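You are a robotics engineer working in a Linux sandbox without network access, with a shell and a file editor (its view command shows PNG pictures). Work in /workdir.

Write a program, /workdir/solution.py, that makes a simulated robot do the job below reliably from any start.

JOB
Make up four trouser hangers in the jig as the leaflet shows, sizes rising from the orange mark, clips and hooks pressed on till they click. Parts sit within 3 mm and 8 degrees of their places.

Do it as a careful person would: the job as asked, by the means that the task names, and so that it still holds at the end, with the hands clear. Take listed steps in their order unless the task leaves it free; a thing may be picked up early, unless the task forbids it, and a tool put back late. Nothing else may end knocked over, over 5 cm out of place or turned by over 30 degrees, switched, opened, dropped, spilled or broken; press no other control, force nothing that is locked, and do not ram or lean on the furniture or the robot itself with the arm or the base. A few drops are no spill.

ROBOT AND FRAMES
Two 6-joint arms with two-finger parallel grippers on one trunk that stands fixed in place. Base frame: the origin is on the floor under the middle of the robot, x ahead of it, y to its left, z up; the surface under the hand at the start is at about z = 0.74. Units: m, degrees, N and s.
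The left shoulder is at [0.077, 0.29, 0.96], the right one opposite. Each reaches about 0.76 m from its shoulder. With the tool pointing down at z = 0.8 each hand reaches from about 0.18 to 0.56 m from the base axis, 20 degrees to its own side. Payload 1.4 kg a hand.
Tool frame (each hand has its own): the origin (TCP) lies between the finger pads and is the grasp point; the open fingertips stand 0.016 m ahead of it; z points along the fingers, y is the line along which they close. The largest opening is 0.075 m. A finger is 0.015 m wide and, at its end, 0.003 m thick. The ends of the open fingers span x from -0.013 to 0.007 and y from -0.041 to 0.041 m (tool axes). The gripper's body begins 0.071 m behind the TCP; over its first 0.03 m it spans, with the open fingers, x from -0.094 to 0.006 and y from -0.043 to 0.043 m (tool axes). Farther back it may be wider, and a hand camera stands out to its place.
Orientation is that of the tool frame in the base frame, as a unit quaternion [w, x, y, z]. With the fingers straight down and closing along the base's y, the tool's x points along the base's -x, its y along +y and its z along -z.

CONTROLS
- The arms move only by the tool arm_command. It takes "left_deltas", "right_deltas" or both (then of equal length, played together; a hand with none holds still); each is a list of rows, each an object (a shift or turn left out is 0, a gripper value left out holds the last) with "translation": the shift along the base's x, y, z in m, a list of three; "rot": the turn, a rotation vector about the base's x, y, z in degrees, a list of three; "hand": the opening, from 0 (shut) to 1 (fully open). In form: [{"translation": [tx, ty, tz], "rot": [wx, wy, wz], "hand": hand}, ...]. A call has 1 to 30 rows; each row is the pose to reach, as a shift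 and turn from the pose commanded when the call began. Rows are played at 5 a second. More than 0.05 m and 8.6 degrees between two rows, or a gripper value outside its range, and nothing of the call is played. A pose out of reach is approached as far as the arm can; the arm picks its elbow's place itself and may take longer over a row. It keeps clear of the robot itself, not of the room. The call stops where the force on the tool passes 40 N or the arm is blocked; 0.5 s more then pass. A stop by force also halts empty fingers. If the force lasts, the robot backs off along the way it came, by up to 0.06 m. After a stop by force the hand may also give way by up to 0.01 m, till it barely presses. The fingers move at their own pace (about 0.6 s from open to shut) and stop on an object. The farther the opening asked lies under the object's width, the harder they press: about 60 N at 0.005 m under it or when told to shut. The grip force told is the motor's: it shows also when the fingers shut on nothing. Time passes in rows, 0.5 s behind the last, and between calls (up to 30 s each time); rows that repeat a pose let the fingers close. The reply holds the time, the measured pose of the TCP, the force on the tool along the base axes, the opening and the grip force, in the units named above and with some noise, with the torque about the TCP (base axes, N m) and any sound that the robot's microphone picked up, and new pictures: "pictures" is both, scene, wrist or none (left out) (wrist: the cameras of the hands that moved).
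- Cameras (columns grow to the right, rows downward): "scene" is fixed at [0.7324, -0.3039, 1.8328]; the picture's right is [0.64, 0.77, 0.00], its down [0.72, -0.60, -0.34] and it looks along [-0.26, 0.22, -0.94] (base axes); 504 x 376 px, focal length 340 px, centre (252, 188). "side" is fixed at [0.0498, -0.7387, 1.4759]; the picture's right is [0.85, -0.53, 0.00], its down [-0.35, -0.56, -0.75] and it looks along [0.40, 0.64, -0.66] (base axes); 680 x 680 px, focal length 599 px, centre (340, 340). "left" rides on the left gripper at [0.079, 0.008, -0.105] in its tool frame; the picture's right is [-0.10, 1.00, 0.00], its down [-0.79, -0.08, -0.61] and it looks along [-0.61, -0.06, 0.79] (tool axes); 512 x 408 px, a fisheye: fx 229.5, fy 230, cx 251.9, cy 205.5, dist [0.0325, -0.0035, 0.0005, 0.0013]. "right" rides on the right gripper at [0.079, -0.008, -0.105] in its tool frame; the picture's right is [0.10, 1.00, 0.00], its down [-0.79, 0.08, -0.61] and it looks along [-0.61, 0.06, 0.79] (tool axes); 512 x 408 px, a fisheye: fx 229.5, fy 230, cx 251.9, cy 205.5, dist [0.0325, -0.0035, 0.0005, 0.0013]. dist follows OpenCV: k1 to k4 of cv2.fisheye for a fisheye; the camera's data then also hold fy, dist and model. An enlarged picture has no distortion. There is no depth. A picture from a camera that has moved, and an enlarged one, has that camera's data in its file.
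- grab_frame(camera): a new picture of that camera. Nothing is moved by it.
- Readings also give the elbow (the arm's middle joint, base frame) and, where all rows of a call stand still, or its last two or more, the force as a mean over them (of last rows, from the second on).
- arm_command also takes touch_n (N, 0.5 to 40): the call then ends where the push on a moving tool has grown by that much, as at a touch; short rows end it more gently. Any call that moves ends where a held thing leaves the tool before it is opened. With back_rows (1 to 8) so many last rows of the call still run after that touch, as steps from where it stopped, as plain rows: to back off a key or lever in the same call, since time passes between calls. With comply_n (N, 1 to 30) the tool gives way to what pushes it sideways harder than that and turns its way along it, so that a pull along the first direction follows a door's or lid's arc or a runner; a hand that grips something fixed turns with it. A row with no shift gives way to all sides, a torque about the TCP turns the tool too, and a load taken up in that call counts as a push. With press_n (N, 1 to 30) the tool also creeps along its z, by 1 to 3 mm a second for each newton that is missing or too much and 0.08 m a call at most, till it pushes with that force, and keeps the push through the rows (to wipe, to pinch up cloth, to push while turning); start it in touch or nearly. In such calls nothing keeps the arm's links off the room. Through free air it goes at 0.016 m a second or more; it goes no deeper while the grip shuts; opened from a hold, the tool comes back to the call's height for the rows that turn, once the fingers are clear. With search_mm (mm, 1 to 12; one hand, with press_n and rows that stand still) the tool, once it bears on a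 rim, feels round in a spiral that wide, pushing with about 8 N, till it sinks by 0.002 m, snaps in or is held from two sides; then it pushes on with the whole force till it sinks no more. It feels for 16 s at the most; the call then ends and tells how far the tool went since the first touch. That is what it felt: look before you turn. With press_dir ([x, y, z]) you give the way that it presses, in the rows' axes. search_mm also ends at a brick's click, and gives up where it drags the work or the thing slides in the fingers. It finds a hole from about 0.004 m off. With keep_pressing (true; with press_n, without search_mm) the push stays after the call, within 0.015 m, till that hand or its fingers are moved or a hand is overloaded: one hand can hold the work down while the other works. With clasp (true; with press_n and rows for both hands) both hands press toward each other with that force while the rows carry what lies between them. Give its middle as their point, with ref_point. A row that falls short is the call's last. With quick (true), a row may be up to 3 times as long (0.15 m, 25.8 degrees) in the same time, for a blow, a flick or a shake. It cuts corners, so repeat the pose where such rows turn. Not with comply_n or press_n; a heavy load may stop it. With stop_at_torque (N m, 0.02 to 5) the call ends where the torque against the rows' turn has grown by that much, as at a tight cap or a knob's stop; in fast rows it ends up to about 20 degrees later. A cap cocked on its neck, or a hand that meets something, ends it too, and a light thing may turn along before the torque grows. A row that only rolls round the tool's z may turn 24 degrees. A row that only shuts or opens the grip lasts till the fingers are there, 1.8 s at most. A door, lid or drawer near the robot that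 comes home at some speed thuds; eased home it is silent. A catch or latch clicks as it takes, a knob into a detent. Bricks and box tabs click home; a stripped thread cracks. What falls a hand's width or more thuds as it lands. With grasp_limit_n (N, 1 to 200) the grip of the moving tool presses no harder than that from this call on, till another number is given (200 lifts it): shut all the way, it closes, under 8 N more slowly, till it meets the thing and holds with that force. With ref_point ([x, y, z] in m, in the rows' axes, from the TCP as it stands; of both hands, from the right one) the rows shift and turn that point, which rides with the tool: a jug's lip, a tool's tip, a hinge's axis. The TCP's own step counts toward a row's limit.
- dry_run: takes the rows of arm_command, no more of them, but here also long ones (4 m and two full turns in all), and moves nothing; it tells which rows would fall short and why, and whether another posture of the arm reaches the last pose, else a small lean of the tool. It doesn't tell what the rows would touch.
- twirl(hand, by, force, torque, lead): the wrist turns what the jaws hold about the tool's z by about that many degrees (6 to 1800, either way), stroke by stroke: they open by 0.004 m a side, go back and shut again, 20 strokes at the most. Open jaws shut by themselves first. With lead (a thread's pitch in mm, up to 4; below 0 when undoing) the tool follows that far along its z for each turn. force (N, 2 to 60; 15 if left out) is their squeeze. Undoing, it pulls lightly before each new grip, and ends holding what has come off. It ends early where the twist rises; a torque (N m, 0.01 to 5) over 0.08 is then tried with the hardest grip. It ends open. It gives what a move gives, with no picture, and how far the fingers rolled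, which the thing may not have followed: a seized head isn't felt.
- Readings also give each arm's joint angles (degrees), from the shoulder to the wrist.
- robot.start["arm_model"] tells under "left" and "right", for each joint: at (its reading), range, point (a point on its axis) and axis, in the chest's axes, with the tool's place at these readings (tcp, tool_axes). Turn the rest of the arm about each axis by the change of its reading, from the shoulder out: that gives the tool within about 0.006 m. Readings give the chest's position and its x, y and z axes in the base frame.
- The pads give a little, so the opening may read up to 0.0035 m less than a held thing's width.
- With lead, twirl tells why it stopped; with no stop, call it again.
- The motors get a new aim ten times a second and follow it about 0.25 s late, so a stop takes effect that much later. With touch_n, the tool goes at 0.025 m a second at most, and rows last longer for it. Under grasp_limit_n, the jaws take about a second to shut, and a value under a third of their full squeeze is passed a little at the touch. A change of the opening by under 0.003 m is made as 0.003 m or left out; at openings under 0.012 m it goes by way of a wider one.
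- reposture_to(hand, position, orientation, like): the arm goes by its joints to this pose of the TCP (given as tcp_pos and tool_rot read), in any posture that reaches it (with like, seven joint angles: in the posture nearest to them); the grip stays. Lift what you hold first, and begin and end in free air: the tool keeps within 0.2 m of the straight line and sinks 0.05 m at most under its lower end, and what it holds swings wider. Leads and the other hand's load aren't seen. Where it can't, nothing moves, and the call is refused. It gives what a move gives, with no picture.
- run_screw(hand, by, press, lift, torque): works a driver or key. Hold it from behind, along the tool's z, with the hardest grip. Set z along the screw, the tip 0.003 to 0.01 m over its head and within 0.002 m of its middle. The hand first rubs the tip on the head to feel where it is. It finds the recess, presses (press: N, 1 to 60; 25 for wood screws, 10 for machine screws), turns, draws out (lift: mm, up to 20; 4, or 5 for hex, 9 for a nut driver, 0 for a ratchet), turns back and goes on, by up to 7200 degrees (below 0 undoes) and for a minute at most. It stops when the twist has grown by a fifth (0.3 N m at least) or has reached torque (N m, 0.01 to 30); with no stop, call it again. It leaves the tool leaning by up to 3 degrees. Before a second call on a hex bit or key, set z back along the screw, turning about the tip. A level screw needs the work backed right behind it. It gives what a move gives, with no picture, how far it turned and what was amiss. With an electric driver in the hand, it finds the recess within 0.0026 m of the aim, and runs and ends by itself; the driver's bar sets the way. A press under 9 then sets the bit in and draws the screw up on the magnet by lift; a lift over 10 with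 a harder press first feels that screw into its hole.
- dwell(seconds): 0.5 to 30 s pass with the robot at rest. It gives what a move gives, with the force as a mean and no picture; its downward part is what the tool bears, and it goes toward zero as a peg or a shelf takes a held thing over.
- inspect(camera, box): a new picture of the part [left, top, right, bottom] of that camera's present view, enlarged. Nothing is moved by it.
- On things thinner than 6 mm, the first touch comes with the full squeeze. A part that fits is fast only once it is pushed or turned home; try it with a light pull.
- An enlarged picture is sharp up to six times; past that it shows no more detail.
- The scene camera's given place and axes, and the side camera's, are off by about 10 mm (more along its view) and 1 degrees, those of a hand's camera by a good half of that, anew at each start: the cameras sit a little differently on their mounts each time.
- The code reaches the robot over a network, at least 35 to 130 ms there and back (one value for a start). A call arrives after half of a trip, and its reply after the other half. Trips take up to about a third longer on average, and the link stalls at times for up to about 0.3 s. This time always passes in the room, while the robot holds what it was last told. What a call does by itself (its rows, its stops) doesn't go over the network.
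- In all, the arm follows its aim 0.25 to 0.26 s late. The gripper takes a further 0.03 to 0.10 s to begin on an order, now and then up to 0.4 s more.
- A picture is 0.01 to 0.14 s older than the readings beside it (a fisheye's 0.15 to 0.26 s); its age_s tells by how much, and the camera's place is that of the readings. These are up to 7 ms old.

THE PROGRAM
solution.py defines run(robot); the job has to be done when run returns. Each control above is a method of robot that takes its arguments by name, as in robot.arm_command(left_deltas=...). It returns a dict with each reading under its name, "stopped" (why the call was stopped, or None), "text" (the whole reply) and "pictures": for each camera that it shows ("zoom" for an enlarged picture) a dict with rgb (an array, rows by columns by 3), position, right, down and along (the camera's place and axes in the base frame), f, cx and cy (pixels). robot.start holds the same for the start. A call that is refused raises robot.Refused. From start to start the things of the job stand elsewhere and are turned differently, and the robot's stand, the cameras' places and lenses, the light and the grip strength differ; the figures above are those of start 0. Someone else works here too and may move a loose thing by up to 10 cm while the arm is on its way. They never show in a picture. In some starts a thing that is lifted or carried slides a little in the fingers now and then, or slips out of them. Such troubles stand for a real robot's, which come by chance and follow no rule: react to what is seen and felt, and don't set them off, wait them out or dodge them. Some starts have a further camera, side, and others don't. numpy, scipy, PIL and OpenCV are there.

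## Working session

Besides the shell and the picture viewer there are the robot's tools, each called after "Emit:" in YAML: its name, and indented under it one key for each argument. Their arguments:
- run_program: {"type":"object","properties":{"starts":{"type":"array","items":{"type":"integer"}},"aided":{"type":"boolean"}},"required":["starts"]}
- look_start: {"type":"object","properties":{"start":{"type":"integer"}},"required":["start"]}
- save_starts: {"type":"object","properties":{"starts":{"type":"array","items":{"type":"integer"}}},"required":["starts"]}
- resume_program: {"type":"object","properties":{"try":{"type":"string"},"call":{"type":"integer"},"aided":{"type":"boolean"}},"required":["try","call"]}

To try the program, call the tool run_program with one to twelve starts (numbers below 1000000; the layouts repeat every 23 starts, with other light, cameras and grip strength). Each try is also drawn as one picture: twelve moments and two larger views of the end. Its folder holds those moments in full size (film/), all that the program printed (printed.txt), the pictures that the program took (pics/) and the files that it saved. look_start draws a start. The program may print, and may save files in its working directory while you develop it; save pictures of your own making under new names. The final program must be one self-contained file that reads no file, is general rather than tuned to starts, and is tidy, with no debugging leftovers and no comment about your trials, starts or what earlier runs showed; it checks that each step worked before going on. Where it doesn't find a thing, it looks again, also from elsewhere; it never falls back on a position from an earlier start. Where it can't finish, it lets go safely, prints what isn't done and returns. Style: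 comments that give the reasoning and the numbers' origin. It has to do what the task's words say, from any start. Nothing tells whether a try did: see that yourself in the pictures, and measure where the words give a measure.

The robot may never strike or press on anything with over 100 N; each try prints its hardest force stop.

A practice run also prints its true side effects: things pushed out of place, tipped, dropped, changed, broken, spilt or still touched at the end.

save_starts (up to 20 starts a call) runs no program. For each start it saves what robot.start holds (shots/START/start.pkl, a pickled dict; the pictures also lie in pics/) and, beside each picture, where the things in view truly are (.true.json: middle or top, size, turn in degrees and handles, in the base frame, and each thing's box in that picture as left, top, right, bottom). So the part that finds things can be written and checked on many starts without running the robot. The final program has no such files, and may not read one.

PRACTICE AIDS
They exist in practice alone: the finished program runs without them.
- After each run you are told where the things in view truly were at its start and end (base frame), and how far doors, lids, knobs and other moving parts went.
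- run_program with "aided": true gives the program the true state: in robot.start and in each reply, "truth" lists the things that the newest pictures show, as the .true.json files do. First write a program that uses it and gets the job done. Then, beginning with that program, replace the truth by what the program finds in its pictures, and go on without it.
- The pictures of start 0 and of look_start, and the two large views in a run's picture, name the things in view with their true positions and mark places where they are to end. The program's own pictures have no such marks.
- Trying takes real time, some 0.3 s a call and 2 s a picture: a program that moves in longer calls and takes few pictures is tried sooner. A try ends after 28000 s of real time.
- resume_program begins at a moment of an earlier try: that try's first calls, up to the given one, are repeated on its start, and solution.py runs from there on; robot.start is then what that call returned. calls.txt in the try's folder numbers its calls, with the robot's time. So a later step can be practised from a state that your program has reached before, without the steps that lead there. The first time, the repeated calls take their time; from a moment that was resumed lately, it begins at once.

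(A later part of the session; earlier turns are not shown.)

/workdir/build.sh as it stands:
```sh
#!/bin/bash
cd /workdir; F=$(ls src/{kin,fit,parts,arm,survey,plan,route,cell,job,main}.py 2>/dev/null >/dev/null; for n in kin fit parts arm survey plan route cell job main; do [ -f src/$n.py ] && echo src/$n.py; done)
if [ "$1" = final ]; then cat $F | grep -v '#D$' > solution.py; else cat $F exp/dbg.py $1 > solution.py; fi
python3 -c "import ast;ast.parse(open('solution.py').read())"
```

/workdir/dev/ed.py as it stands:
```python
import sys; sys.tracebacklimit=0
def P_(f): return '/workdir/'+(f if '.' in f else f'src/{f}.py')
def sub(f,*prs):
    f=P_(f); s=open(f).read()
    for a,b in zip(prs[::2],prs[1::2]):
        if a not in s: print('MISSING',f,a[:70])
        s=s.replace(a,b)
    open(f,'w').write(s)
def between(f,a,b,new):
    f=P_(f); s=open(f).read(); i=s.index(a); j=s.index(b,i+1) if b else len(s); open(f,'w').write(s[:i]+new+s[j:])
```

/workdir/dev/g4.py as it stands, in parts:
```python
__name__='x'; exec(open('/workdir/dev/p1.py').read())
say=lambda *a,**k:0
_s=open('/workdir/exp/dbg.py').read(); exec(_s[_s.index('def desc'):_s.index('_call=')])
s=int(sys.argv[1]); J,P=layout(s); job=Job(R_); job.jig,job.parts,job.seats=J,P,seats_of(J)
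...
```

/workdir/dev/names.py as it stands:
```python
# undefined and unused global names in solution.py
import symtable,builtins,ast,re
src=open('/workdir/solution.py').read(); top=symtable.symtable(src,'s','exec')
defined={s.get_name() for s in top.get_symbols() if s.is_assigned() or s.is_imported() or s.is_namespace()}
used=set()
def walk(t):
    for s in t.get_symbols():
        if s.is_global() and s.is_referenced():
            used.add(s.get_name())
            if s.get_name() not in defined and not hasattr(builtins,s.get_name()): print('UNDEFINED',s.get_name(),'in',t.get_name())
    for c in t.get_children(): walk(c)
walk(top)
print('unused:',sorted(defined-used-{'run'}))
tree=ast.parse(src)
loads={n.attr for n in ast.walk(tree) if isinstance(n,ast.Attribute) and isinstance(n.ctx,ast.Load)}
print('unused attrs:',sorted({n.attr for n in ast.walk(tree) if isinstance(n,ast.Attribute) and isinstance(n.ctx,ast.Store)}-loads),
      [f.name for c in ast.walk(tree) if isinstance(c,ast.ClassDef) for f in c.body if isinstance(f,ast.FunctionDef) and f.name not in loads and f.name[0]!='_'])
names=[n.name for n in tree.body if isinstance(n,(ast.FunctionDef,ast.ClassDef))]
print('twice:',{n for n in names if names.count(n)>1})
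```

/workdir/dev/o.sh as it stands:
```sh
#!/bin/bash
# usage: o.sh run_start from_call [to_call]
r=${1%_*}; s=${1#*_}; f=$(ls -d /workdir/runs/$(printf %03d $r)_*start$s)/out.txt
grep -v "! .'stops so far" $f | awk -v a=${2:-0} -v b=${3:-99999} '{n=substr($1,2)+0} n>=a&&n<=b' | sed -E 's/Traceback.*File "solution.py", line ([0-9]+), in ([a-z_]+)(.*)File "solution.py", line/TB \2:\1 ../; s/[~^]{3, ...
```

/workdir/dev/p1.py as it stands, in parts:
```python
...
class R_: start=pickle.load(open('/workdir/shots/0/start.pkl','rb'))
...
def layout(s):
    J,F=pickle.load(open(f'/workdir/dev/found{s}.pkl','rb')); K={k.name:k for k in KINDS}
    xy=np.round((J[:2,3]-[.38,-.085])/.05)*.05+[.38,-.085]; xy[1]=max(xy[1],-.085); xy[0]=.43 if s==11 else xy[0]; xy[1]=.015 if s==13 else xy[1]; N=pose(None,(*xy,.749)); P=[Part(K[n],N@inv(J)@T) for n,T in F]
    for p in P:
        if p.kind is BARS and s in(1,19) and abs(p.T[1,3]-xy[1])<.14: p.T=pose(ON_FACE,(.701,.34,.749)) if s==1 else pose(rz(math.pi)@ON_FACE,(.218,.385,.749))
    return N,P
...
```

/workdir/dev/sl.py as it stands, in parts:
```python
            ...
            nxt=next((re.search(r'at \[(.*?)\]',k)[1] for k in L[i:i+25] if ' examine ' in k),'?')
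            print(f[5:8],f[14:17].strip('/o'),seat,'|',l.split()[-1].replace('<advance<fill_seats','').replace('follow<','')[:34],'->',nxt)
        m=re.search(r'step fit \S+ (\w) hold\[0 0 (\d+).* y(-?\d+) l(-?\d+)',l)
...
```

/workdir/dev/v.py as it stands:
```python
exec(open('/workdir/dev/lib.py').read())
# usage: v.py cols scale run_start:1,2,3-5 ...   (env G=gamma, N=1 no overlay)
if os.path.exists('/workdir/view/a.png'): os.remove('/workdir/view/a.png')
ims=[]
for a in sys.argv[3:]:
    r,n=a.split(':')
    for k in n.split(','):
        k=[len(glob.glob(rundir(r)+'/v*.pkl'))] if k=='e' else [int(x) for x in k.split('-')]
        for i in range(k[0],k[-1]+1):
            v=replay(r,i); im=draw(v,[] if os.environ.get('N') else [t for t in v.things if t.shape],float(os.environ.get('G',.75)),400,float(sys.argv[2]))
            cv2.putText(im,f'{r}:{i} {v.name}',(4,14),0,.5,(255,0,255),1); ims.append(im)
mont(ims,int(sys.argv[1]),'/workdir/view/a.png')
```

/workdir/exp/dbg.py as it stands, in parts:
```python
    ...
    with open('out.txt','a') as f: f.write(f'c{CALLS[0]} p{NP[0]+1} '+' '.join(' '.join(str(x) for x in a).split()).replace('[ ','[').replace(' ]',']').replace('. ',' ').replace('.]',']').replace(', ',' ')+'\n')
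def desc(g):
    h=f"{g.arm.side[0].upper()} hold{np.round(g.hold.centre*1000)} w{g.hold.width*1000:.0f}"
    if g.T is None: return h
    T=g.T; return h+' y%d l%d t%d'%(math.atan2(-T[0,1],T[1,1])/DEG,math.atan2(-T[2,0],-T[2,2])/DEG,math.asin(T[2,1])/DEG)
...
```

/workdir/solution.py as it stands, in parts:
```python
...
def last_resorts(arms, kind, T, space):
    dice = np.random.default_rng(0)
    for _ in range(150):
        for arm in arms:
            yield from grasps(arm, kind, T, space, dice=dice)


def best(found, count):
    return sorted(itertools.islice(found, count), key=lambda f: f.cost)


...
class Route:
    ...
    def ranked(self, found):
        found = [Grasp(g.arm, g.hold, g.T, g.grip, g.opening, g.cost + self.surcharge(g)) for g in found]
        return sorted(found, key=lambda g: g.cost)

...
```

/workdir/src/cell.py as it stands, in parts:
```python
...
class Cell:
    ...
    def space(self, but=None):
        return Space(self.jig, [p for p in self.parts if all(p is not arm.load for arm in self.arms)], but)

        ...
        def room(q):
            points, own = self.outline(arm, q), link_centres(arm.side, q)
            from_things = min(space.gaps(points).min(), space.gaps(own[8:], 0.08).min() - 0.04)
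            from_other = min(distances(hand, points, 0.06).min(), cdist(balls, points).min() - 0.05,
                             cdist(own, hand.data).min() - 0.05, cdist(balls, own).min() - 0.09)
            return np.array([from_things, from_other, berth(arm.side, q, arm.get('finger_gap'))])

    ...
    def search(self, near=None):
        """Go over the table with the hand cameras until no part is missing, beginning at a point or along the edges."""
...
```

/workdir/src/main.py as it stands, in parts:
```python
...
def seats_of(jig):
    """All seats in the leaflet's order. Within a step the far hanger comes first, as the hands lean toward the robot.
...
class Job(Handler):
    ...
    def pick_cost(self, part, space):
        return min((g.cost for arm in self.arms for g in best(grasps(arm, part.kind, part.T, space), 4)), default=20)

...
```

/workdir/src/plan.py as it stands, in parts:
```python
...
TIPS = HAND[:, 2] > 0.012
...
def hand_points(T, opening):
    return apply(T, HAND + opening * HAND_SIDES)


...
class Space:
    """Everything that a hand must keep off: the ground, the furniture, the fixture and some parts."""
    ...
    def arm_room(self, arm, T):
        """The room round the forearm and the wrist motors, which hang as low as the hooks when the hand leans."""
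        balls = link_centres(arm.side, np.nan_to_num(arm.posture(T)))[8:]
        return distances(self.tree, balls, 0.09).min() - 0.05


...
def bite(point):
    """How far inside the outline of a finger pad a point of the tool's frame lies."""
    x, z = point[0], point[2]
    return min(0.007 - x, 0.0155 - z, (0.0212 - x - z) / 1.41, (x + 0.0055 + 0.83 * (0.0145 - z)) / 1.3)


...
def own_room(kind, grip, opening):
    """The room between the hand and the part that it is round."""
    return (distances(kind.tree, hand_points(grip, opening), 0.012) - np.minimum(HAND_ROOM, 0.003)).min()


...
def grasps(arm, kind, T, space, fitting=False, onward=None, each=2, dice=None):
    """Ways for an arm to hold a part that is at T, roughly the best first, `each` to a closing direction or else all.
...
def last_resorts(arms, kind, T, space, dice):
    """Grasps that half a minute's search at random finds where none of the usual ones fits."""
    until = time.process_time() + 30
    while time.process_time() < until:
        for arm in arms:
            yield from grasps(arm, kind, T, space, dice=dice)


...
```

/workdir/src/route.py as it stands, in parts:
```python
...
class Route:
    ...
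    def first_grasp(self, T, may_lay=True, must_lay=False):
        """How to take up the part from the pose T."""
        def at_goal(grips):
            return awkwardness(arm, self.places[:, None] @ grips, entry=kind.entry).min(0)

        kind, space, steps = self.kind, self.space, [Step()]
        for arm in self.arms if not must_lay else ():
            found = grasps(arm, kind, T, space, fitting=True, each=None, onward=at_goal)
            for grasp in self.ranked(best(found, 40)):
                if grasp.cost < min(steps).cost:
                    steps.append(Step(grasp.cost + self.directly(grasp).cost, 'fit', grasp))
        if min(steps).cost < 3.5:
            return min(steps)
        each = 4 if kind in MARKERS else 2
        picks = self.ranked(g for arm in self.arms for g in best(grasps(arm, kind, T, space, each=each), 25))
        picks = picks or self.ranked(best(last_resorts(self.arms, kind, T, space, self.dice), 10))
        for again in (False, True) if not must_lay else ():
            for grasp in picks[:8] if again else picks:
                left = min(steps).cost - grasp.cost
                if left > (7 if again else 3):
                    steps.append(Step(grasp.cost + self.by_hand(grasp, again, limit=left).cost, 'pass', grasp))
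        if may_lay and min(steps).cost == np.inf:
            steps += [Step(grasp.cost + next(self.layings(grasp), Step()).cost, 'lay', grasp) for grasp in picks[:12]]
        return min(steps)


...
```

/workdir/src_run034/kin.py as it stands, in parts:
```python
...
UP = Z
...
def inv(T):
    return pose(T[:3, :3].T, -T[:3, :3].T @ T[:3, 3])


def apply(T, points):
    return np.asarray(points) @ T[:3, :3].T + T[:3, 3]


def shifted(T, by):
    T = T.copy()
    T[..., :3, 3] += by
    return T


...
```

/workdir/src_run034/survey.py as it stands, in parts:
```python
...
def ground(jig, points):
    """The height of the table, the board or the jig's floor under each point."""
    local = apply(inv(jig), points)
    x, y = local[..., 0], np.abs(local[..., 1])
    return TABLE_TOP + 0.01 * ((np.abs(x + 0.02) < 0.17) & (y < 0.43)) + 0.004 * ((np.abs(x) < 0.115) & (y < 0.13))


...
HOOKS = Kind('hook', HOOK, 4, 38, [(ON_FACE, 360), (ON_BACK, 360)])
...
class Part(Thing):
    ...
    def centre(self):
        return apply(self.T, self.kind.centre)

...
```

```bash
cd /workdir/dev; cat > g5.py <<'E'
__name__='x'; exec(open('/workdir/dev/p1.py').read())
say=lambda *a,**k:0
_s=open('/workdir/exp/dbg.py').read(); exec(_s[_s.index('def desc'):_s.index('_call=')])
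s=int(sys.argv[1]); J,P=layout(s); job=Job(R_); job.jig,job.parts,job.seats=J,P,seats_of(J)
for p in P:
    if p.kind is HOOKS and p.centre()[0]>.66 and job.pick_cost(p,job.space(p))==20:
        print(s,'collar',apply(inv(J)@p.T,(0,0,.02)).round(3),'loop',apply(inv(J)@p.T,(0,0,.072)).round(3),'near',[(q.kind.name,apply(inv(J),q.centre())[:2].round(3)) for q in P if q is not p and norm(q.centre()-p.centre())<.13])
        for name,sp in (('all',job.space(p)),('alone',Space(J,[],p))):
            d=np.random.default_rng(int(sys.argv[2])); F=[]
            for n in range(150):
                for a in job.arms: F+=list(grasps(a,p.kind,p.T,sp,dice=d))
            print(s,name,'found',len(F),[desc(g) for g in F[:2]])
E
for l in "20 0" "1 0" "20 2" "1 2"; do python3 g5.py $l & done; wait
```

```text
1 collar [ 0.16  0.41 -0.  ] loop [0.12 0.37 0.  ] near [('hook', array([0.07, 0.33]))]
1 all found 1 ['L hold[ 0.  0. 27.] w15 y33 l46 t12']
1 alone found 1 ['L hold[ 0.  0. 27.] w15 y33 l46 t12']
1 collar [ 0.16  0.41 -0.  ] loop [0.12 0.37 0.  ] near [('hook', array([0.07, 0.33]))]
1 all found 0 []
1 alone found 5 ['L hold[ 0.  0. 27.] w15 y37 l49 t14', 'L hold[ 0.  0. 27.] w15 y36 l48 t18']
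20 collar [0.16 0.21 0.  ] loop [ 0.13  0.25 -0.  ] near [('hook', array([0.05, 0.23])), ('hook', array([0.15, 0.31]))]
20 all found 0 []
20 alone found 0 []
20 collar [0.16 0.21 0.  ] loop [ 0.13  0.25 -0.  ] near [('hook', array([0.05, 0.23])), ('hook', array([0.15, 0.31]))]
20 all found 0 []
20 alone found 0 []
```

```bash
cd /workdir/dev; grep -h -A4 "bring out hook" ../runs/025_*start20/out.txt | cut -c1-140; cat > g6.py <<'E'
__name__='x'; exec(open('/workdir/dev/p1.py').read())
say=lambda *a,**k:0
import collections
s=int(sys.argv[1]); J,P=layout(s); job=Job(R_); job.jig,job.parts,job.seats=J,P,seats_of(J)
C=collections.Counter(); Rr=[]
def checked(arm,kind,T,space,hold,centre,tool,squared,cost):
    lift = max((ground(space.jig, tips) + 0.0013 - tips[:, 2]).max() for tips in (hand_points(tool, hold.width + extra)[TIPS] for extra in (0, 0.009)))
    at=shifted(tool,max(lift,0)*UP); v=np.array([bite(apply(inv(at),centre))-.001,own_room(kind,inv(squared)@at,hold.width+.005),space.room(at,hold.width+.009),space.room(at,hold.width),space.arm_room(arm,at)])*1000
    Rr.append((v.min(),hold.centre*1000,hold.width,v.round(1)))
for p in P:
    if p.kind is HOOKS and p.centre()[0]>.66 and abs(p.centre()[1]-float(sys.argv[2]))<.02:
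        d=np.random.default_rng(0); sp=Space(J,[],p); print(p.T[2])
        for n in range(40):
            for a in job.arms: list(grasps(a,p.kind,p.T,sp,dice=d))
        print(s,len(Rr))
        for r in sorted(Rr,key=lambda r:-r[0])[:8]: print(r[1].round(),r[2],r[3])
E
timeout 100 python3 g6.py 20 .19 & timeout 100 python3 g6.py 1 .51; wait
```

```text
[ 1.   -0.06  0.02  0.75]
1 11855
[ 0.  0. 27.] 0.015 [1.  0.8 1.  0.4 inf]
[ 0.  0. 27.] 0.015 [0.2 0.3 0.9 0.4 inf]
[  0. -19.  78.] 0.004 [-0.5  2.   0.4  0.5  inf]
[  0. -19.  78.] 0.004 [-0.6  2.1  0.4  0.5  inf]
[ 0.  0. 27.] 0.015 [-0.6  1.6  0.8  0.4  inf]
[  0. -19.  78.] 0.004 [-0.6  2.   0.4  0.5  inf]
[  0. -19.  78.] 0.004 [-0.6  2.   0.4  0.5  inf]
[ 0.  0. 27.] 0.015 [-0.4  1.2 -0.6 -0.6  inf]
[ 1.   -0.08 -0.04  0.75]
20 14429
[ 0.  0. 27.] 0.015 [-0.3  1.8  0.9  0.5  inf]
[  0. -18.  65.] 0.004 [-0.8  1.9  0.4  0.5  inf]
[ 0.  0. 38.] 0.004 [-0.8  1.  -0.6 -0.6  inf]
[  0. -18.  65.] 0.004 [-0.8  1.8  0.4  0.6  inf]
[  0. -18.  65.] 0.004 [-0.8  1.9  0.4  0.5  inf]
[ 0.  0. 27.] 0.015 [-0.8  1.9  0.5  0.5  inf]
[  0. -18.  65.] 0.004 [-0.9  2.   0.4  0.5  inf]
[  0. -18.  65.] 0.004 [-0.9  1.9  0.4  0.5  inf]
```

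```bash
cd /workdir; cat > /tmp/e7.py <<'E'
exec(open('/workdir/dev/ed.py').read())
sub('route','''        picks = picks or self.ranked(best(last_resorts(self.arms, kind, T, space, self.dice), 10))
''','''        # Its height is what one picture tells worst, so it may offer the fingertips 2 mm more than it seems to.
        for lying in (T, shifted(T, 0.002 * UP)) if may_lay else ():
            picks = picks or self.ranked(best(last_resorts(self.arms, kind, lying, space, self.dice), 10))
''')
sub('plan',"""Grasps that half a minute's search at random finds""","""Grasps that a random search of 20 s finds""",'process_time() + 30','process_time() + 20')
E
python3 /tmp/e7.py; (cd dev; for l in "[1]" "[20]"; do timeout 250 python3 p3.py "$l" & done; wait) 2>&1 | cut -c1-200; ./build.sh final; python3 dev/names.py; awk 'length>120' solution.py; ./build.sh; rm -rf src_run035; cp -r src src_run035
```

```text
1  out:ba16 out:ho19 | Rp5 L0 L0 L0 | Rp4 Rp7 Rp4 Rp3 | Rp6 Rp9 Rp5 Rp7 | R12 L1 L0 R0 | Lp10 Rp7 Lp10 Lp9 t 71
20  out:gr16 out:ho18 | L5 L1 R0 L0 | Rp8 Rp7 Rp5 Rp4 | Lp5 Rp9 Rp8 Rp8 | R3 R2 R0 R0 | Lp11 Lp10 Lp8 Lp8 t 91
unused: ['LOOP_R']
unused attrs: [] []
twice: set()
```

```bash
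cd /workdir; python3 - <<'E'
import re,glob,numpy as np
M=[]
for f in glob.glob('runs/0[23][0-9]_start*/out.txt'):
    prev=np.zeros(3);steps=[]
    L=open(f).read().split('\n')
    for i,l in enumerate(L):
        m=re.search(r' press (\d+) \[(.*?)\]',l)
        if m:
            if m[1]=='4': prev=np.zeros(3);steps=[]
            p=np.array([float(v) for v in m[2].split()]); steps.append(np.linalg.norm(p-prev)); prev=p
        if 'snap' in l and steps: M.append((round(max(steps),1),int(np.argmax(steps)))); steps=[]
print(len(M),[(float(a),b) for a,b in sorted(M)[-15:]])
E
```

```text
426 [(5.3, 0), (5.3, 0), (5.4, 0), (5.4, 0), (5.4, 1), (5.4, 2), (5.5, 0), (5.6, 0), (5.7, 0), (5.8, 0), (5.8, 0), (6.4, 0), (6.4, 1), (6.6, 0), (7.0, 0)]
```

Emit:
run_program:
  starts: [163,164,166,168,169,176,178,179]

```text
start 163: the program ran to its end; ended at 1958 s after 1220 calls; force stops 2, the hardest at 40 N; side effects: none; picture: runs/035_start163/film.png
truly, at the start (base frame, m): hanger bar middle [0.385, 0.305, 0.768], turned -90.0 degrees; yellow size marker middle [0.54, -0.278, 0.757], turned 50.0 degrees; hanger bar middle [0.719, 0.244, 0.75], turned 86.0 degrees; green size marker middle [0.528, -0.323, 0.757], turned -86.0 degrees; hanger bar middle [0.489, 0.305, 0.768], turned -90.0 degrees; blue size marker middle [0.36, -0.192, 0.757], turned 8.0 degrees; hanger bar middle [0.541, 0.305, 0.768], turned -90.0 degrees; red size marker middle [0.641, -0.205, 0.757], turned 115.0 degrees; trouser clip middle [0.364, -0.051, 0.758], turned 99.0 degrees; trouser clip middle [0.683, -0.083, 0.757], turned 81.0 degrees; swivel hook middle [0.68, 0.424, 0.751], turned -62.0 degrees; trouser clip middle [0.338, -0.302, 0.757], turned -107.0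 degrees; trouser clip middle [0.628, -0.296, 0.758], turned -54.0 degrees; swivel hook middle [0.422, 0.322, 0.755], turned 16.0 degrees; trouser clip middle [0.54, -0.176, 0.758], turned -112.0 degrees; trouser clip middle [0.351, -0.377, 0.758], turned 104.0 degrees
truly, at the end (base frame, m): hanger bar middle [0.56, 0.016, 0.808], turned -90.0 degrees; yellow size marker middle [0.439, 0.014, 0.818], turned 0.0 degrees; hanger bar middle [0.44, 0.015, 0.808], turned -90.0 degrees; green size marker middle [0.5, 0.015, 0.818], turned -5.0 degrees; hanger bar middle [0.62, 0.016, 0.808], turned -90.0 degrees; blue size marker middle [0.559, 0.016, 0.818], turned 41.0 degrees; hanger bar middle [0.5, 0.016, 0.808], turned -90.0 degrees; red size marker middle [0.62, 0.016, 0.818], turned -43.0 degrees; trouser clip middle [0.62, 0.091, 0.795], turned 90.0 degrees; trouser clip middle [0.44, -0.06, 0.795], turned -90.0 degrees; swivel hook middle [0.5, 0.016, 0.86], turned -91.0 degrees; trouser clip middle [0.56, -0.059, 0.795], turned -90.0 degrees; trouser clip middle [0.62, -0.059, 0.795], turned 90.0 degrees; swivel hook middle [0.44, 0.014, 0.86], turned -89.0 degrees; trouser clip middle [0.44, 0.09, 0.795], turned -90.0 degrees; trouser clip middle [0.559, 0.091, 0.795], turned 90.0 degrees
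Four hangers are made up.

start 164: the program ran to its end; ended at 1494 s after 873 calls; force stops 0; side effects: none; picture: runs/035_start164/film.png
truly, at the start (base frame, m): hanger bar middle [0.285, 0.355, 0.768], turned -90.0 degrees; yellow size marker middle [0.252, -0.088, 0.757], turned 90.0 degrees; hanger bar middle [0.337, 0.355, 0.768], turned -90.0 degrees; green size marker middle [0.284, 0.024, 0.757], turned 126.0 degrees; hanger bar middle [0.389, 0.355, 0.768], turned -90.0 degrees; blue size marker middle [0.553, -0.202, 0.757], turned -155.0 degrees; hanger bar middle [0.466, 0.436, 0.768], turned -91.0 degrees; red size marker middle [0.318, -0.224, 0.757], turned -140.0 degrees; trouser clip middle [0.436, -0.149, 0.758], turned 133.0 degrees; trouser clip middle [0.252, -0.331, 0.758], turned -143.0 degrees; swivel hook middle [0.549, 0.414, 0.755], turned 58.0 degrees; trouser clip middle [0.277, 0.137, 0.758], turned -92.0 degrees; trouser clip middle [0.356, -0.094, 0.758], turned 73.0 degrees; swivel hook middle [0.579, 0.334, 0.752], turned 133.0 degrees; trouser clip middle [0.546, -0.15, 0.758], turned 89.0 degrees; trouser clip middle [0.23, -0.238, 0.755], turned 126.0 degrees
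truly, at the end (base frame, m): hanger bar middle [0.34, 0.065, 0.808], turned -90.0 degrees; yellow size marker middle [0.34, 0.065, 0.818], turned 92.0 degrees; hanger bar middle [0.52, 0.064, 0.808], turned -90.0 degrees; green size marker middle [0.399, 0.065, 0.818], turned 126.0 degrees; hanger bar middle [0.46, 0.066, 0.808], turned -90.0 degrees; blue size marker middle [0.46, 0.066, 0.818], turned -66.0 degrees; hanger bar middle [0.399, 0.065, 0.808], turned -90.0 degrees; red size marker middle [0.519, 0.065, 0.818], turned -65.0 degrees; trouser clip middle [0.52, 0.139, 0.795], turned -90.0 degrees; trouser clip middle [0.399, -0.01, 0.795], turned -90.0 degrees; swivel hook middle [0.34, 0.065, 0.86], turned -90.0 degrees; trouser clip middle [0.52, -0.011, 0.795], turned -90.0 degrees; trouser clip middle [0.34, -0.01, 0.795], turned 90.0 degrees; swivel hook middle [0.46, 0.065, 0.86], turned -90.0 degrees; trouser clip middle [0.46, 0.141, 0.795], turned -90.0 degrees; trouser clip middle [0.459, -0.009, 0.795], turned 90.0 degrees
Four hangers are made up.

start 166: the program ran to its end; ended at 2086 s after 1142 calls; force stops 0; side effects: none; picture: runs/035_start166/film.png
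truly, at the start (base frame, m): hanger bar middle [0.235, 0.205, 0.768], turned -90.0 degrees; yellow size marker middle [0.3, -0.44, 0.757], turned 36.0 degrees; hanger bar middle [0.287, 0.205, 0.768], turned -90.0 degrees; green size marker middle [0.549, -0.453, 0.75], turned -92.0 degrees; hanger bar middle [0.192, 0.187, 0.768], turned -86.0 degrees; blue size marker middle [0.195, -0.415, 0.757], turned 1.0 degrees; hanger bar middle [0.391, 0.205, 0.768], turned -90.0 degrees; red size marker middle [0.362, -0.39, 0.757], turned 73.0 degrees; trouser clip middle [0.437, -0.274, 0.758], turned -121.0 degrees; trouser clip middle [0.345, -0.451, 0.758], turned 42.0 degrees; swivel hook middle [0.341, 0.303, 0.755], turned -158.0 degrees; trouser clip middle [0.442, -0.309, 0.758], turned 59.0 degrees; trouser clip middle [0.224, -0.113, 0.758], turned 38.0 degrees; swivel hook middle [0.489, 0.315, 0.755], turned -59.0 degrees; trouser clip middle [0.237, -0.199, 0.758], turned -34.0 degrees; trouser clip middle [0.544, -0.278, 0.755], turned -66.0 degrees
truly, at the end (base frame, m): hanger bar middle [0.349, -0.086, 0.808], turned -90.0 degrees; yellow size marker middle [0.29, -0.085, 0.818], turned -174.0 degrees; hanger bar middle [0.41, -0.086, 0.808], turned -90.0 degrees; green size marker middle [0.349, -0.086, 0.818], turned -138.0 degrees; hanger bar middle [0.29, -0.085, 0.808], turned -90.0 degrees; blue size marker middle [0.41, -0.086, 0.818], turned 124.0 degrees; hanger bar middle [0.469, -0.085, 0.808], turned -90.0 degrees; red size marker middle [0.469, -0.085, 0.818], turned 119.0 degrees; trouser clip middle [0.41, -0.161, 0.795], turned 90.0 degrees; trouser clip middle [0.349, -0.011, 0.795], turned -90.0 degrees; swivel hook middle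 [0.469, -0.085, 0.86], turned -90.0 degrees; trouser clip middle [0.469, -0.16, 0.795], turned -90.0 degrees; trouser clip middle [0.349, -0.161, 0.795], turned 90.0 degrees; swivel hook middle [0.41, -0.086, 0.86], turned -89.0 degrees; trouser clip middle [0.469, -0.01, 0.795], turned -90.0 degrees; trouser clip middle [0.289, -0.01, 0.795], turned -90.0 degrees
Four hangers are made up.

start 168: the program ran to its end; ended at 2000 s after 1187 calls; force stops 0; side effects: none; picture: runs/035_start168/film.png
truly, at the start (base frame, m): hanger bar middle [0.235, 0.205, 0.768], turned -90.0 degrees; yellow size marker middle [0.468, -0.387, 0.757], turned -118.0 degrees; hanger bar middle [0.287, 0.205, 0.768], turned -90.0 degrees; green size marker middle [0.401, -0.275, 0.757], turned -13.0 degrees; hanger bar middle [0.339, 0.205, 0.768], turned -90.0 degrees; blue size marker middle [0.522, -0.361, 0.757], turned 99.0 degrees; hanger bar middle [0.391, 0.205, 0.768], turned -90.0 degrees; red size marker middle [0.196, -0.283, 0.757], turned 154.0 degrees; trouser clip middle [0.198, -0.052, 0.757], turned -82.0 degrees; trouser clip middle [0.181, -0.355, 0.755], turned -41.0 degrees; swivel hook middle [0.53, -0.011, 0.752], turned 41.0 degrees; trouser clip middle [0.54, -0.172, 0.755], turned -45.0 degrees; trouser clip middle [0.43, -0.488, 0.758], turned -59.0 degrees; swivel hook middle [0.538, 0.288, 0.749], turned -33.0 degrees; trouser clip middle [0.324, -0.493, 0.758], turned 54.0 degrees; trouser clip middle [0.547, -0.258, 0.749], turned 172.0 degrees
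truly, at the end (base frame, m): hanger bar middle [0.35, -0.085, 0.808], turned -90.0 degrees; yellow size marker middle [0.291, -0.085, 0.818], turned -49.0 degrees; hanger bar middle [0.29, -0.085, 0.808], turned -90.0 degrees; green size marker middle [0.35, -0.085, 0.818], turned -10.0 degrees; hanger bar middle [0.47, -0.085, 0.808], turned -90.0 degrees; blue size marker middle [0.409, -0.085, 0.818], turned 108.0 degrees; hanger bar middle [0.409, -0.085, 0.808], turned -90.0 degrees; red size marker middle [0.47, -0.086, 0.818], turned -63.0 degrees; trouser clip middle [0.47, -0.01, 0.795], turned -90.0 degrees; trouser clip middle [0.29, -0.16, 0.795], turned 90.0 degrees; swivel hook middle [0.29, -0.086, 0.86], turned -90.0 degrees; trouser clip middle [0.41, -0.01, 0.795], turned -90.0 degrees; trouser clip middle [0.35, -0.01, 0.795], turned -90.0 degrees; swivel hook middle [0.409, -0.085, 0.86], turned -90.0 degrees; trouser clip middle [0.47, -0.16, 0.795], turned 90.0 degrees; trouser clip middle [0.35, -0.16, 0.795], turned -90.0 degrees
Four hangers are made up.

start 169: the program ran to its end; ended at 1564 s after 899 calls; force stops 0; side effects: none; picture: runs/035_start169/film.png
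truly, at the start (base frame, m): hanger bar middle [0.335, 0.355, 0.768], turned -90.0 degrees; yellow size marker middle [0.27, -0.334, 0.75], turned -78.0 degrees; hanger bar middle [0.3, 0.346, 0.768], turned 91.0 degrees; green size marker middle [0.539, -0.375, 0.753], turned -131.0 degrees; hanger bar middle [0.439, 0.355, 0.768], turned -90.0 degrees; blue size marker middle [0.502, -0.153, 0.757], turned -179.0 degrees; hanger bar middle [0.525, 0.376, 0.768], turned -95.0 degrees; red size marker middle [0.609, -0.315, 0.757], turned -158.0 degrees; trouser clip middle [0.325, 0.165, 0.758], turned 60.0 degrees; trouser clip middle [0.501, -0.092, 0.758], turned 130.0 degrees; swivel hook middle [0.638, 0.35, 0.75], turned -106.0 degrees; trouser clip middle [0.445, -0.245, 0.758], turned 5.0 degrees; trouser clip middle [0.288, -0.035, 0.757], turned -94.0 degrees; swivel hook middle [0.61, 0.266, 0.755], turned 0.0 degrees; trouser clip middle [0.522, -0.296, 0.758], turned -82.0 degrees; trouser clip middle [0.611, -0.148, 0.758], turned 178.0 degrees
truly, at the end (base frame, m): hanger bar middle [0.389, 0.065, 0.808], turned -90.0 degrees; yellow size marker middle [0.389, 0.064, 0.818], turned 86.0 degrees; hanger bar middle [0.449, 0.066, 0.808], turned 90.0 degrees; green size marker middle [0.45, 0.065, 0.818], turned 4.0 degrees; hanger bar middle [0.51, 0.066, 0.808], turned -90.0 degrees; blue size marker middle [0.51, 0.066, 0.818], turned 119.0 degrees; hanger bar middle [0.569, 0.066, 0.808], turned -90.0 degrees; red size marker middle [0.569, 0.066, 0.818], turned -75.0 degrees; trouser clip middle [0.449, 0.141, 0.795], turned 90.0 degrees; trouser clip middle [0.51, -0.009, 0.795], turned 90.0 degrees; swivel hook middle [0.51, 0.066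, 0.86], turned -92.0 degrees; trouser clip middle [0.449, -0.009, 0.795], turned -90.0 degrees; trouser clip middle [0.389, 0.14, 0.795], turned -91.0 degrees; swivel hook middle [0.449, 0.066, 0.86], turned -90.0 degrees; trouser clip middle [0.57, 0.141, 0.795], turned -90.0 degrees; trouser clip middle [0.389, -0.01, 0.795], turned -90.0 degrees
Four hangers are made up.

start 176: the program ran to its end; ended at 1703 s after 962 calls; force stops 0; side effects: none; picture: runs/035_start176/film.png
truly, at the start (base frame, m): hanger bar middle [0.254, 0.147, 0.75], turned 77.0 degrees; yellow size marker middle [0.382, -0.497, 0.757], turned 89.0 degrees; hanger bar middle [0.387, 0.205, 0.768], turned -90.0 degrees; green size marker middle [0.62, -0.32, 0.757], turned 81.0 degrees; hanger bar middle [0.439, 0.205, 0.768], turned -90.0 degrees; blue size marker middle [0.4, -0.385, 0.757], turned -48.0 degrees; hanger bar middle [0.491, 0.205, 0.768], turned -90.0 degrees; red size marker middle [0.64, -0.265, 0.753], turned 168.0 degrees; trouser clip middle [0.366, -0.329, 0.758], turned -5.0 degrees; trouser clip middle [0.295, -0.289, 0.758], turned -15.0 degrees; swivel hook middle [0.343, 0.134, 0.758], turned 139.0 degrees; trouser clip middle [0.488, -0.484, 0.758], turned 145.0 degrees; trouser clip middle [0.325, -0.128, 0.758], turned 97.0 degrees; swivel hook middle [0.623, 0.341, 0.752], turned 164.0 degrees; trouser clip middle [0.498, -0.305, 0.758], turned -37.0 degrees; trouser clip middle [0.326, -0.25, 0.758], turned 7.0 degrees
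truly, at the end (base frame, m): hanger bar middle [0.389, -0.085, 0.808], turned 90.0 degrees; yellow size marker middle [0.388, -0.085, 0.818], turned 90.0 degrees; hanger bar middle [0.569, -0.085, 0.808], turned -90.0 degrees; green size marker middle [0.45, -0.084, 0.818], turned 82.0 degrees; hanger bar middle [0.45, -0.084, 0.808], turned -90.0 degrees; blue size marker middle [0.509, -0.086, 0.818], turned -38.0 degrees; hanger bar middle [0.51, -0.085, 0.808], turned -90.0 degrees; red size marker middle [0.569, -0.086, 0.818], turned 109.0 degrees; trouser clip middle [0.45, -0.159, 0.795], turned -90.0 degrees; trouser clip middle [0.51, -0.01, 0.795], turned -90.0 degrees; swivel hook middle [0.569, -0.086, 0.86], turned -89.0 degrees; trouser clip middle [0.569, -0.01, 0.795], turned -90.0 degrees; trouser clip middle [0.569, -0.16, 0.795], turned -90.0 degrees; swivel hook middle [0.389, -0.085, 0.86], turned -91.0 degrees; trouser clip middle [0.45, -0.009, 0.795], turned -90.0 degrees; trouser clip middle [0.51, -0.16, 0.795], turned 90.0 degrees
Four hangers are made up.

start 178: the program ran to its end; ended at 1509 s after 892 calls; force stops 0; side effects: none; picture: runs/035_start178/film.png
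truly, at the start (base frame, m): hanger bar middle [0.335, 0.305, 0.768], turned -90.0 degrees; yellow size marker middle [0.337, -0.383, 0.757], turned 120.0 degrees; hanger bar middle [0.387, 0.305, 0.768], turned -90.0 degrees; green size marker middle [0.361, -0.324, 0.757], turned 98.0 degrees; hanger bar middle [0.439, 0.305, 0.768], turned -90.0 degrees; blue size marker middle [0.419, -0.139, 0.757], turned 1.0 degrees; hanger bar middle [0.501, 0.288, 0.769], turned -82.0 degrees; red size marker middle [0.381, -0.159, 0.757], turned -112.0 degrees; trouser clip middle [0.588, -0.264, 0.758], turned 93.0 degrees; trouser clip middle [0.625, -0.094, 0.758], turned -164.0 degrees; swivel hook middle [0.594, 0.426, 0.754], turned 87.0 degrees; trouser clip middle [0.44, -0.264, 0.758], turned -99.0 degrees; trouser clip middle [0.315, -0.012, 0.758], turned -23.0 degrees; swivel hook middle [0.635, 0.237, 0.753], turned 159.0 degrees; trouser clip middle [0.387, -0.257, 0.758], turned -50.0 degrees; trouser clip middle [0.582, -0.212, 0.758], turned 82.0 degrees
truly, at the end (base frame, m): hanger bar middle [0.449, 0.015, 0.808], turned -90.0 degrees; yellow size marker middle [0.389, 0.015, 0.818], turned 111.0 degrees; hanger bar middle [0.389, 0.015, 0.808], turned -90.0 degrees; green size marker middle [0.45, 0.015, 0.818], turned -144.0 degrees; hanger bar middle [0.569, 0.016, 0.808], turned -90.0 degrees; blue size marker middle [0.51, 0.015, 0.818], turned -52.0 degrees; hanger bar middle [0.51, 0.015, 0.808], turned -90.0 degrees; red size marker middle [0.569, 0.015, 0.818], turned -71.0 degrees; trouser clip middle [0.389, 0.09, 0.795], turned -90.0 degrees; trouser clip middle [0.569, 0.091, 0.795], turned 90.0 degrees; swivel hook middle [0.51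, 0.015, 0.86], turned -92.0 degrees; trouser clip middle [0.389, -0.06, 0.795], turned -90.0 degrees; trouser clip middle [0.509, -0.06, 0.795], turned 90.0 degrees; swivel hook middle [0.389, 0.015, 0.86], turned -90.0 degrees; trouser clip middle [0.51, 0.09, 0.795], turned -90.0 degrees; trouser clip middle [0.569, -0.059, 0.795], turned 90.0 degrees
Four hangers are made up.

start 179: the program ran to its end; ended at 2253 s after 1332 calls; force stops 0; side effects: none; picture: runs/035_start179/film.png
truly, at the start (base frame, m): hanger bar middle [0.335, 0.305, 0.768], turned -90.0 degrees; yellow size marker middle [0.572, -0.368, 0.757], turned -74.0 degrees; hanger bar middle [0.387, 0.305, 0.768], turned -90.0 degrees; green size marker middle [0.307, -0.274, 0.757], turned -125.0 degrees; hanger bar middle [0.246, 0.266, 0.75], turned 90.0 degrees; blue size marker middle [0.606, -0.299, 0.757], turned 12.0 degrees; hanger bar middle [0.491, 0.305, 0.768], turned -90.0 degrees; red size marker middle [0.368, -0.401, 0.757], turned 141.0 degrees; trouser clip middle [0.549, -0.206, 0.758], turned -69.0 degrees; trouser clip middle [0.293, 0.108, 0.757], turned -109.0 degrees; swivel hook middle [0.445, 0.235, 0.755], turned -47.0 degrees; trouser clip middle [0.306, -0.225, 0.758], turned 85.0 degrees; trouser clip middle [0.365, -0.334, 0.758], turned 79.0 degrees; swivel hook middle [0.613, 0.252, 0.755], turned -32.0 degrees; trouser clip middle [0.608, -0.142, 0.758], turned -7.0 degrees; trouser clip middle [0.33, -0.088, 0.758], turned -137.0 degrees
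truly, at the end (base frame, m): hanger bar middle [0.569, 0.015, 0.808], turned -90.0 degrees; yellow size marker middle [0.389, 0.015, 0.818], turned -74.0 degrees; hanger bar middle [0.509, 0.016, 0.808], turned -90.0 degrees; green size marker middle [0.449, 0.015, 0.818], turned 26.0 degrees; hanger bar middle [0.389, 0.015, 0.808], turned 90.0 degrees; blue size marker middle [0.509, 0.015, 0.818], turned 19.0 degrees; hanger bar middle [0.449, 0.015, 0.808], turned -90.0 degrees; red size marker middle [0.569, 0.015, 0.818], turned -120.0 degrees; trouser clip middle [0.569, 0.09, 0.795], turned -90.0 degrees; trouser clip middle [0.449, -0.06, 0.795], turned 90.0 degrees; swivel hook middle [0.569, 0.014, 0.86], turned -91.0 degrees; trouser clip middle [0.509, -0.059, 0.795], turned -90.0 degrees; trouser clip middle [0.389, 0.09, 0.795], turned -90.0 degrees; swivel hook middle [0.449, 0.014, 0.86], turned -91.0 degrees; trouser clip middle [0.389, -0.06, 0.795], turned -90.0 degrees; trouser clip middle [0.569, -0.06, 0.795], turned -90.0 degrees
Four hangers are made up.
```

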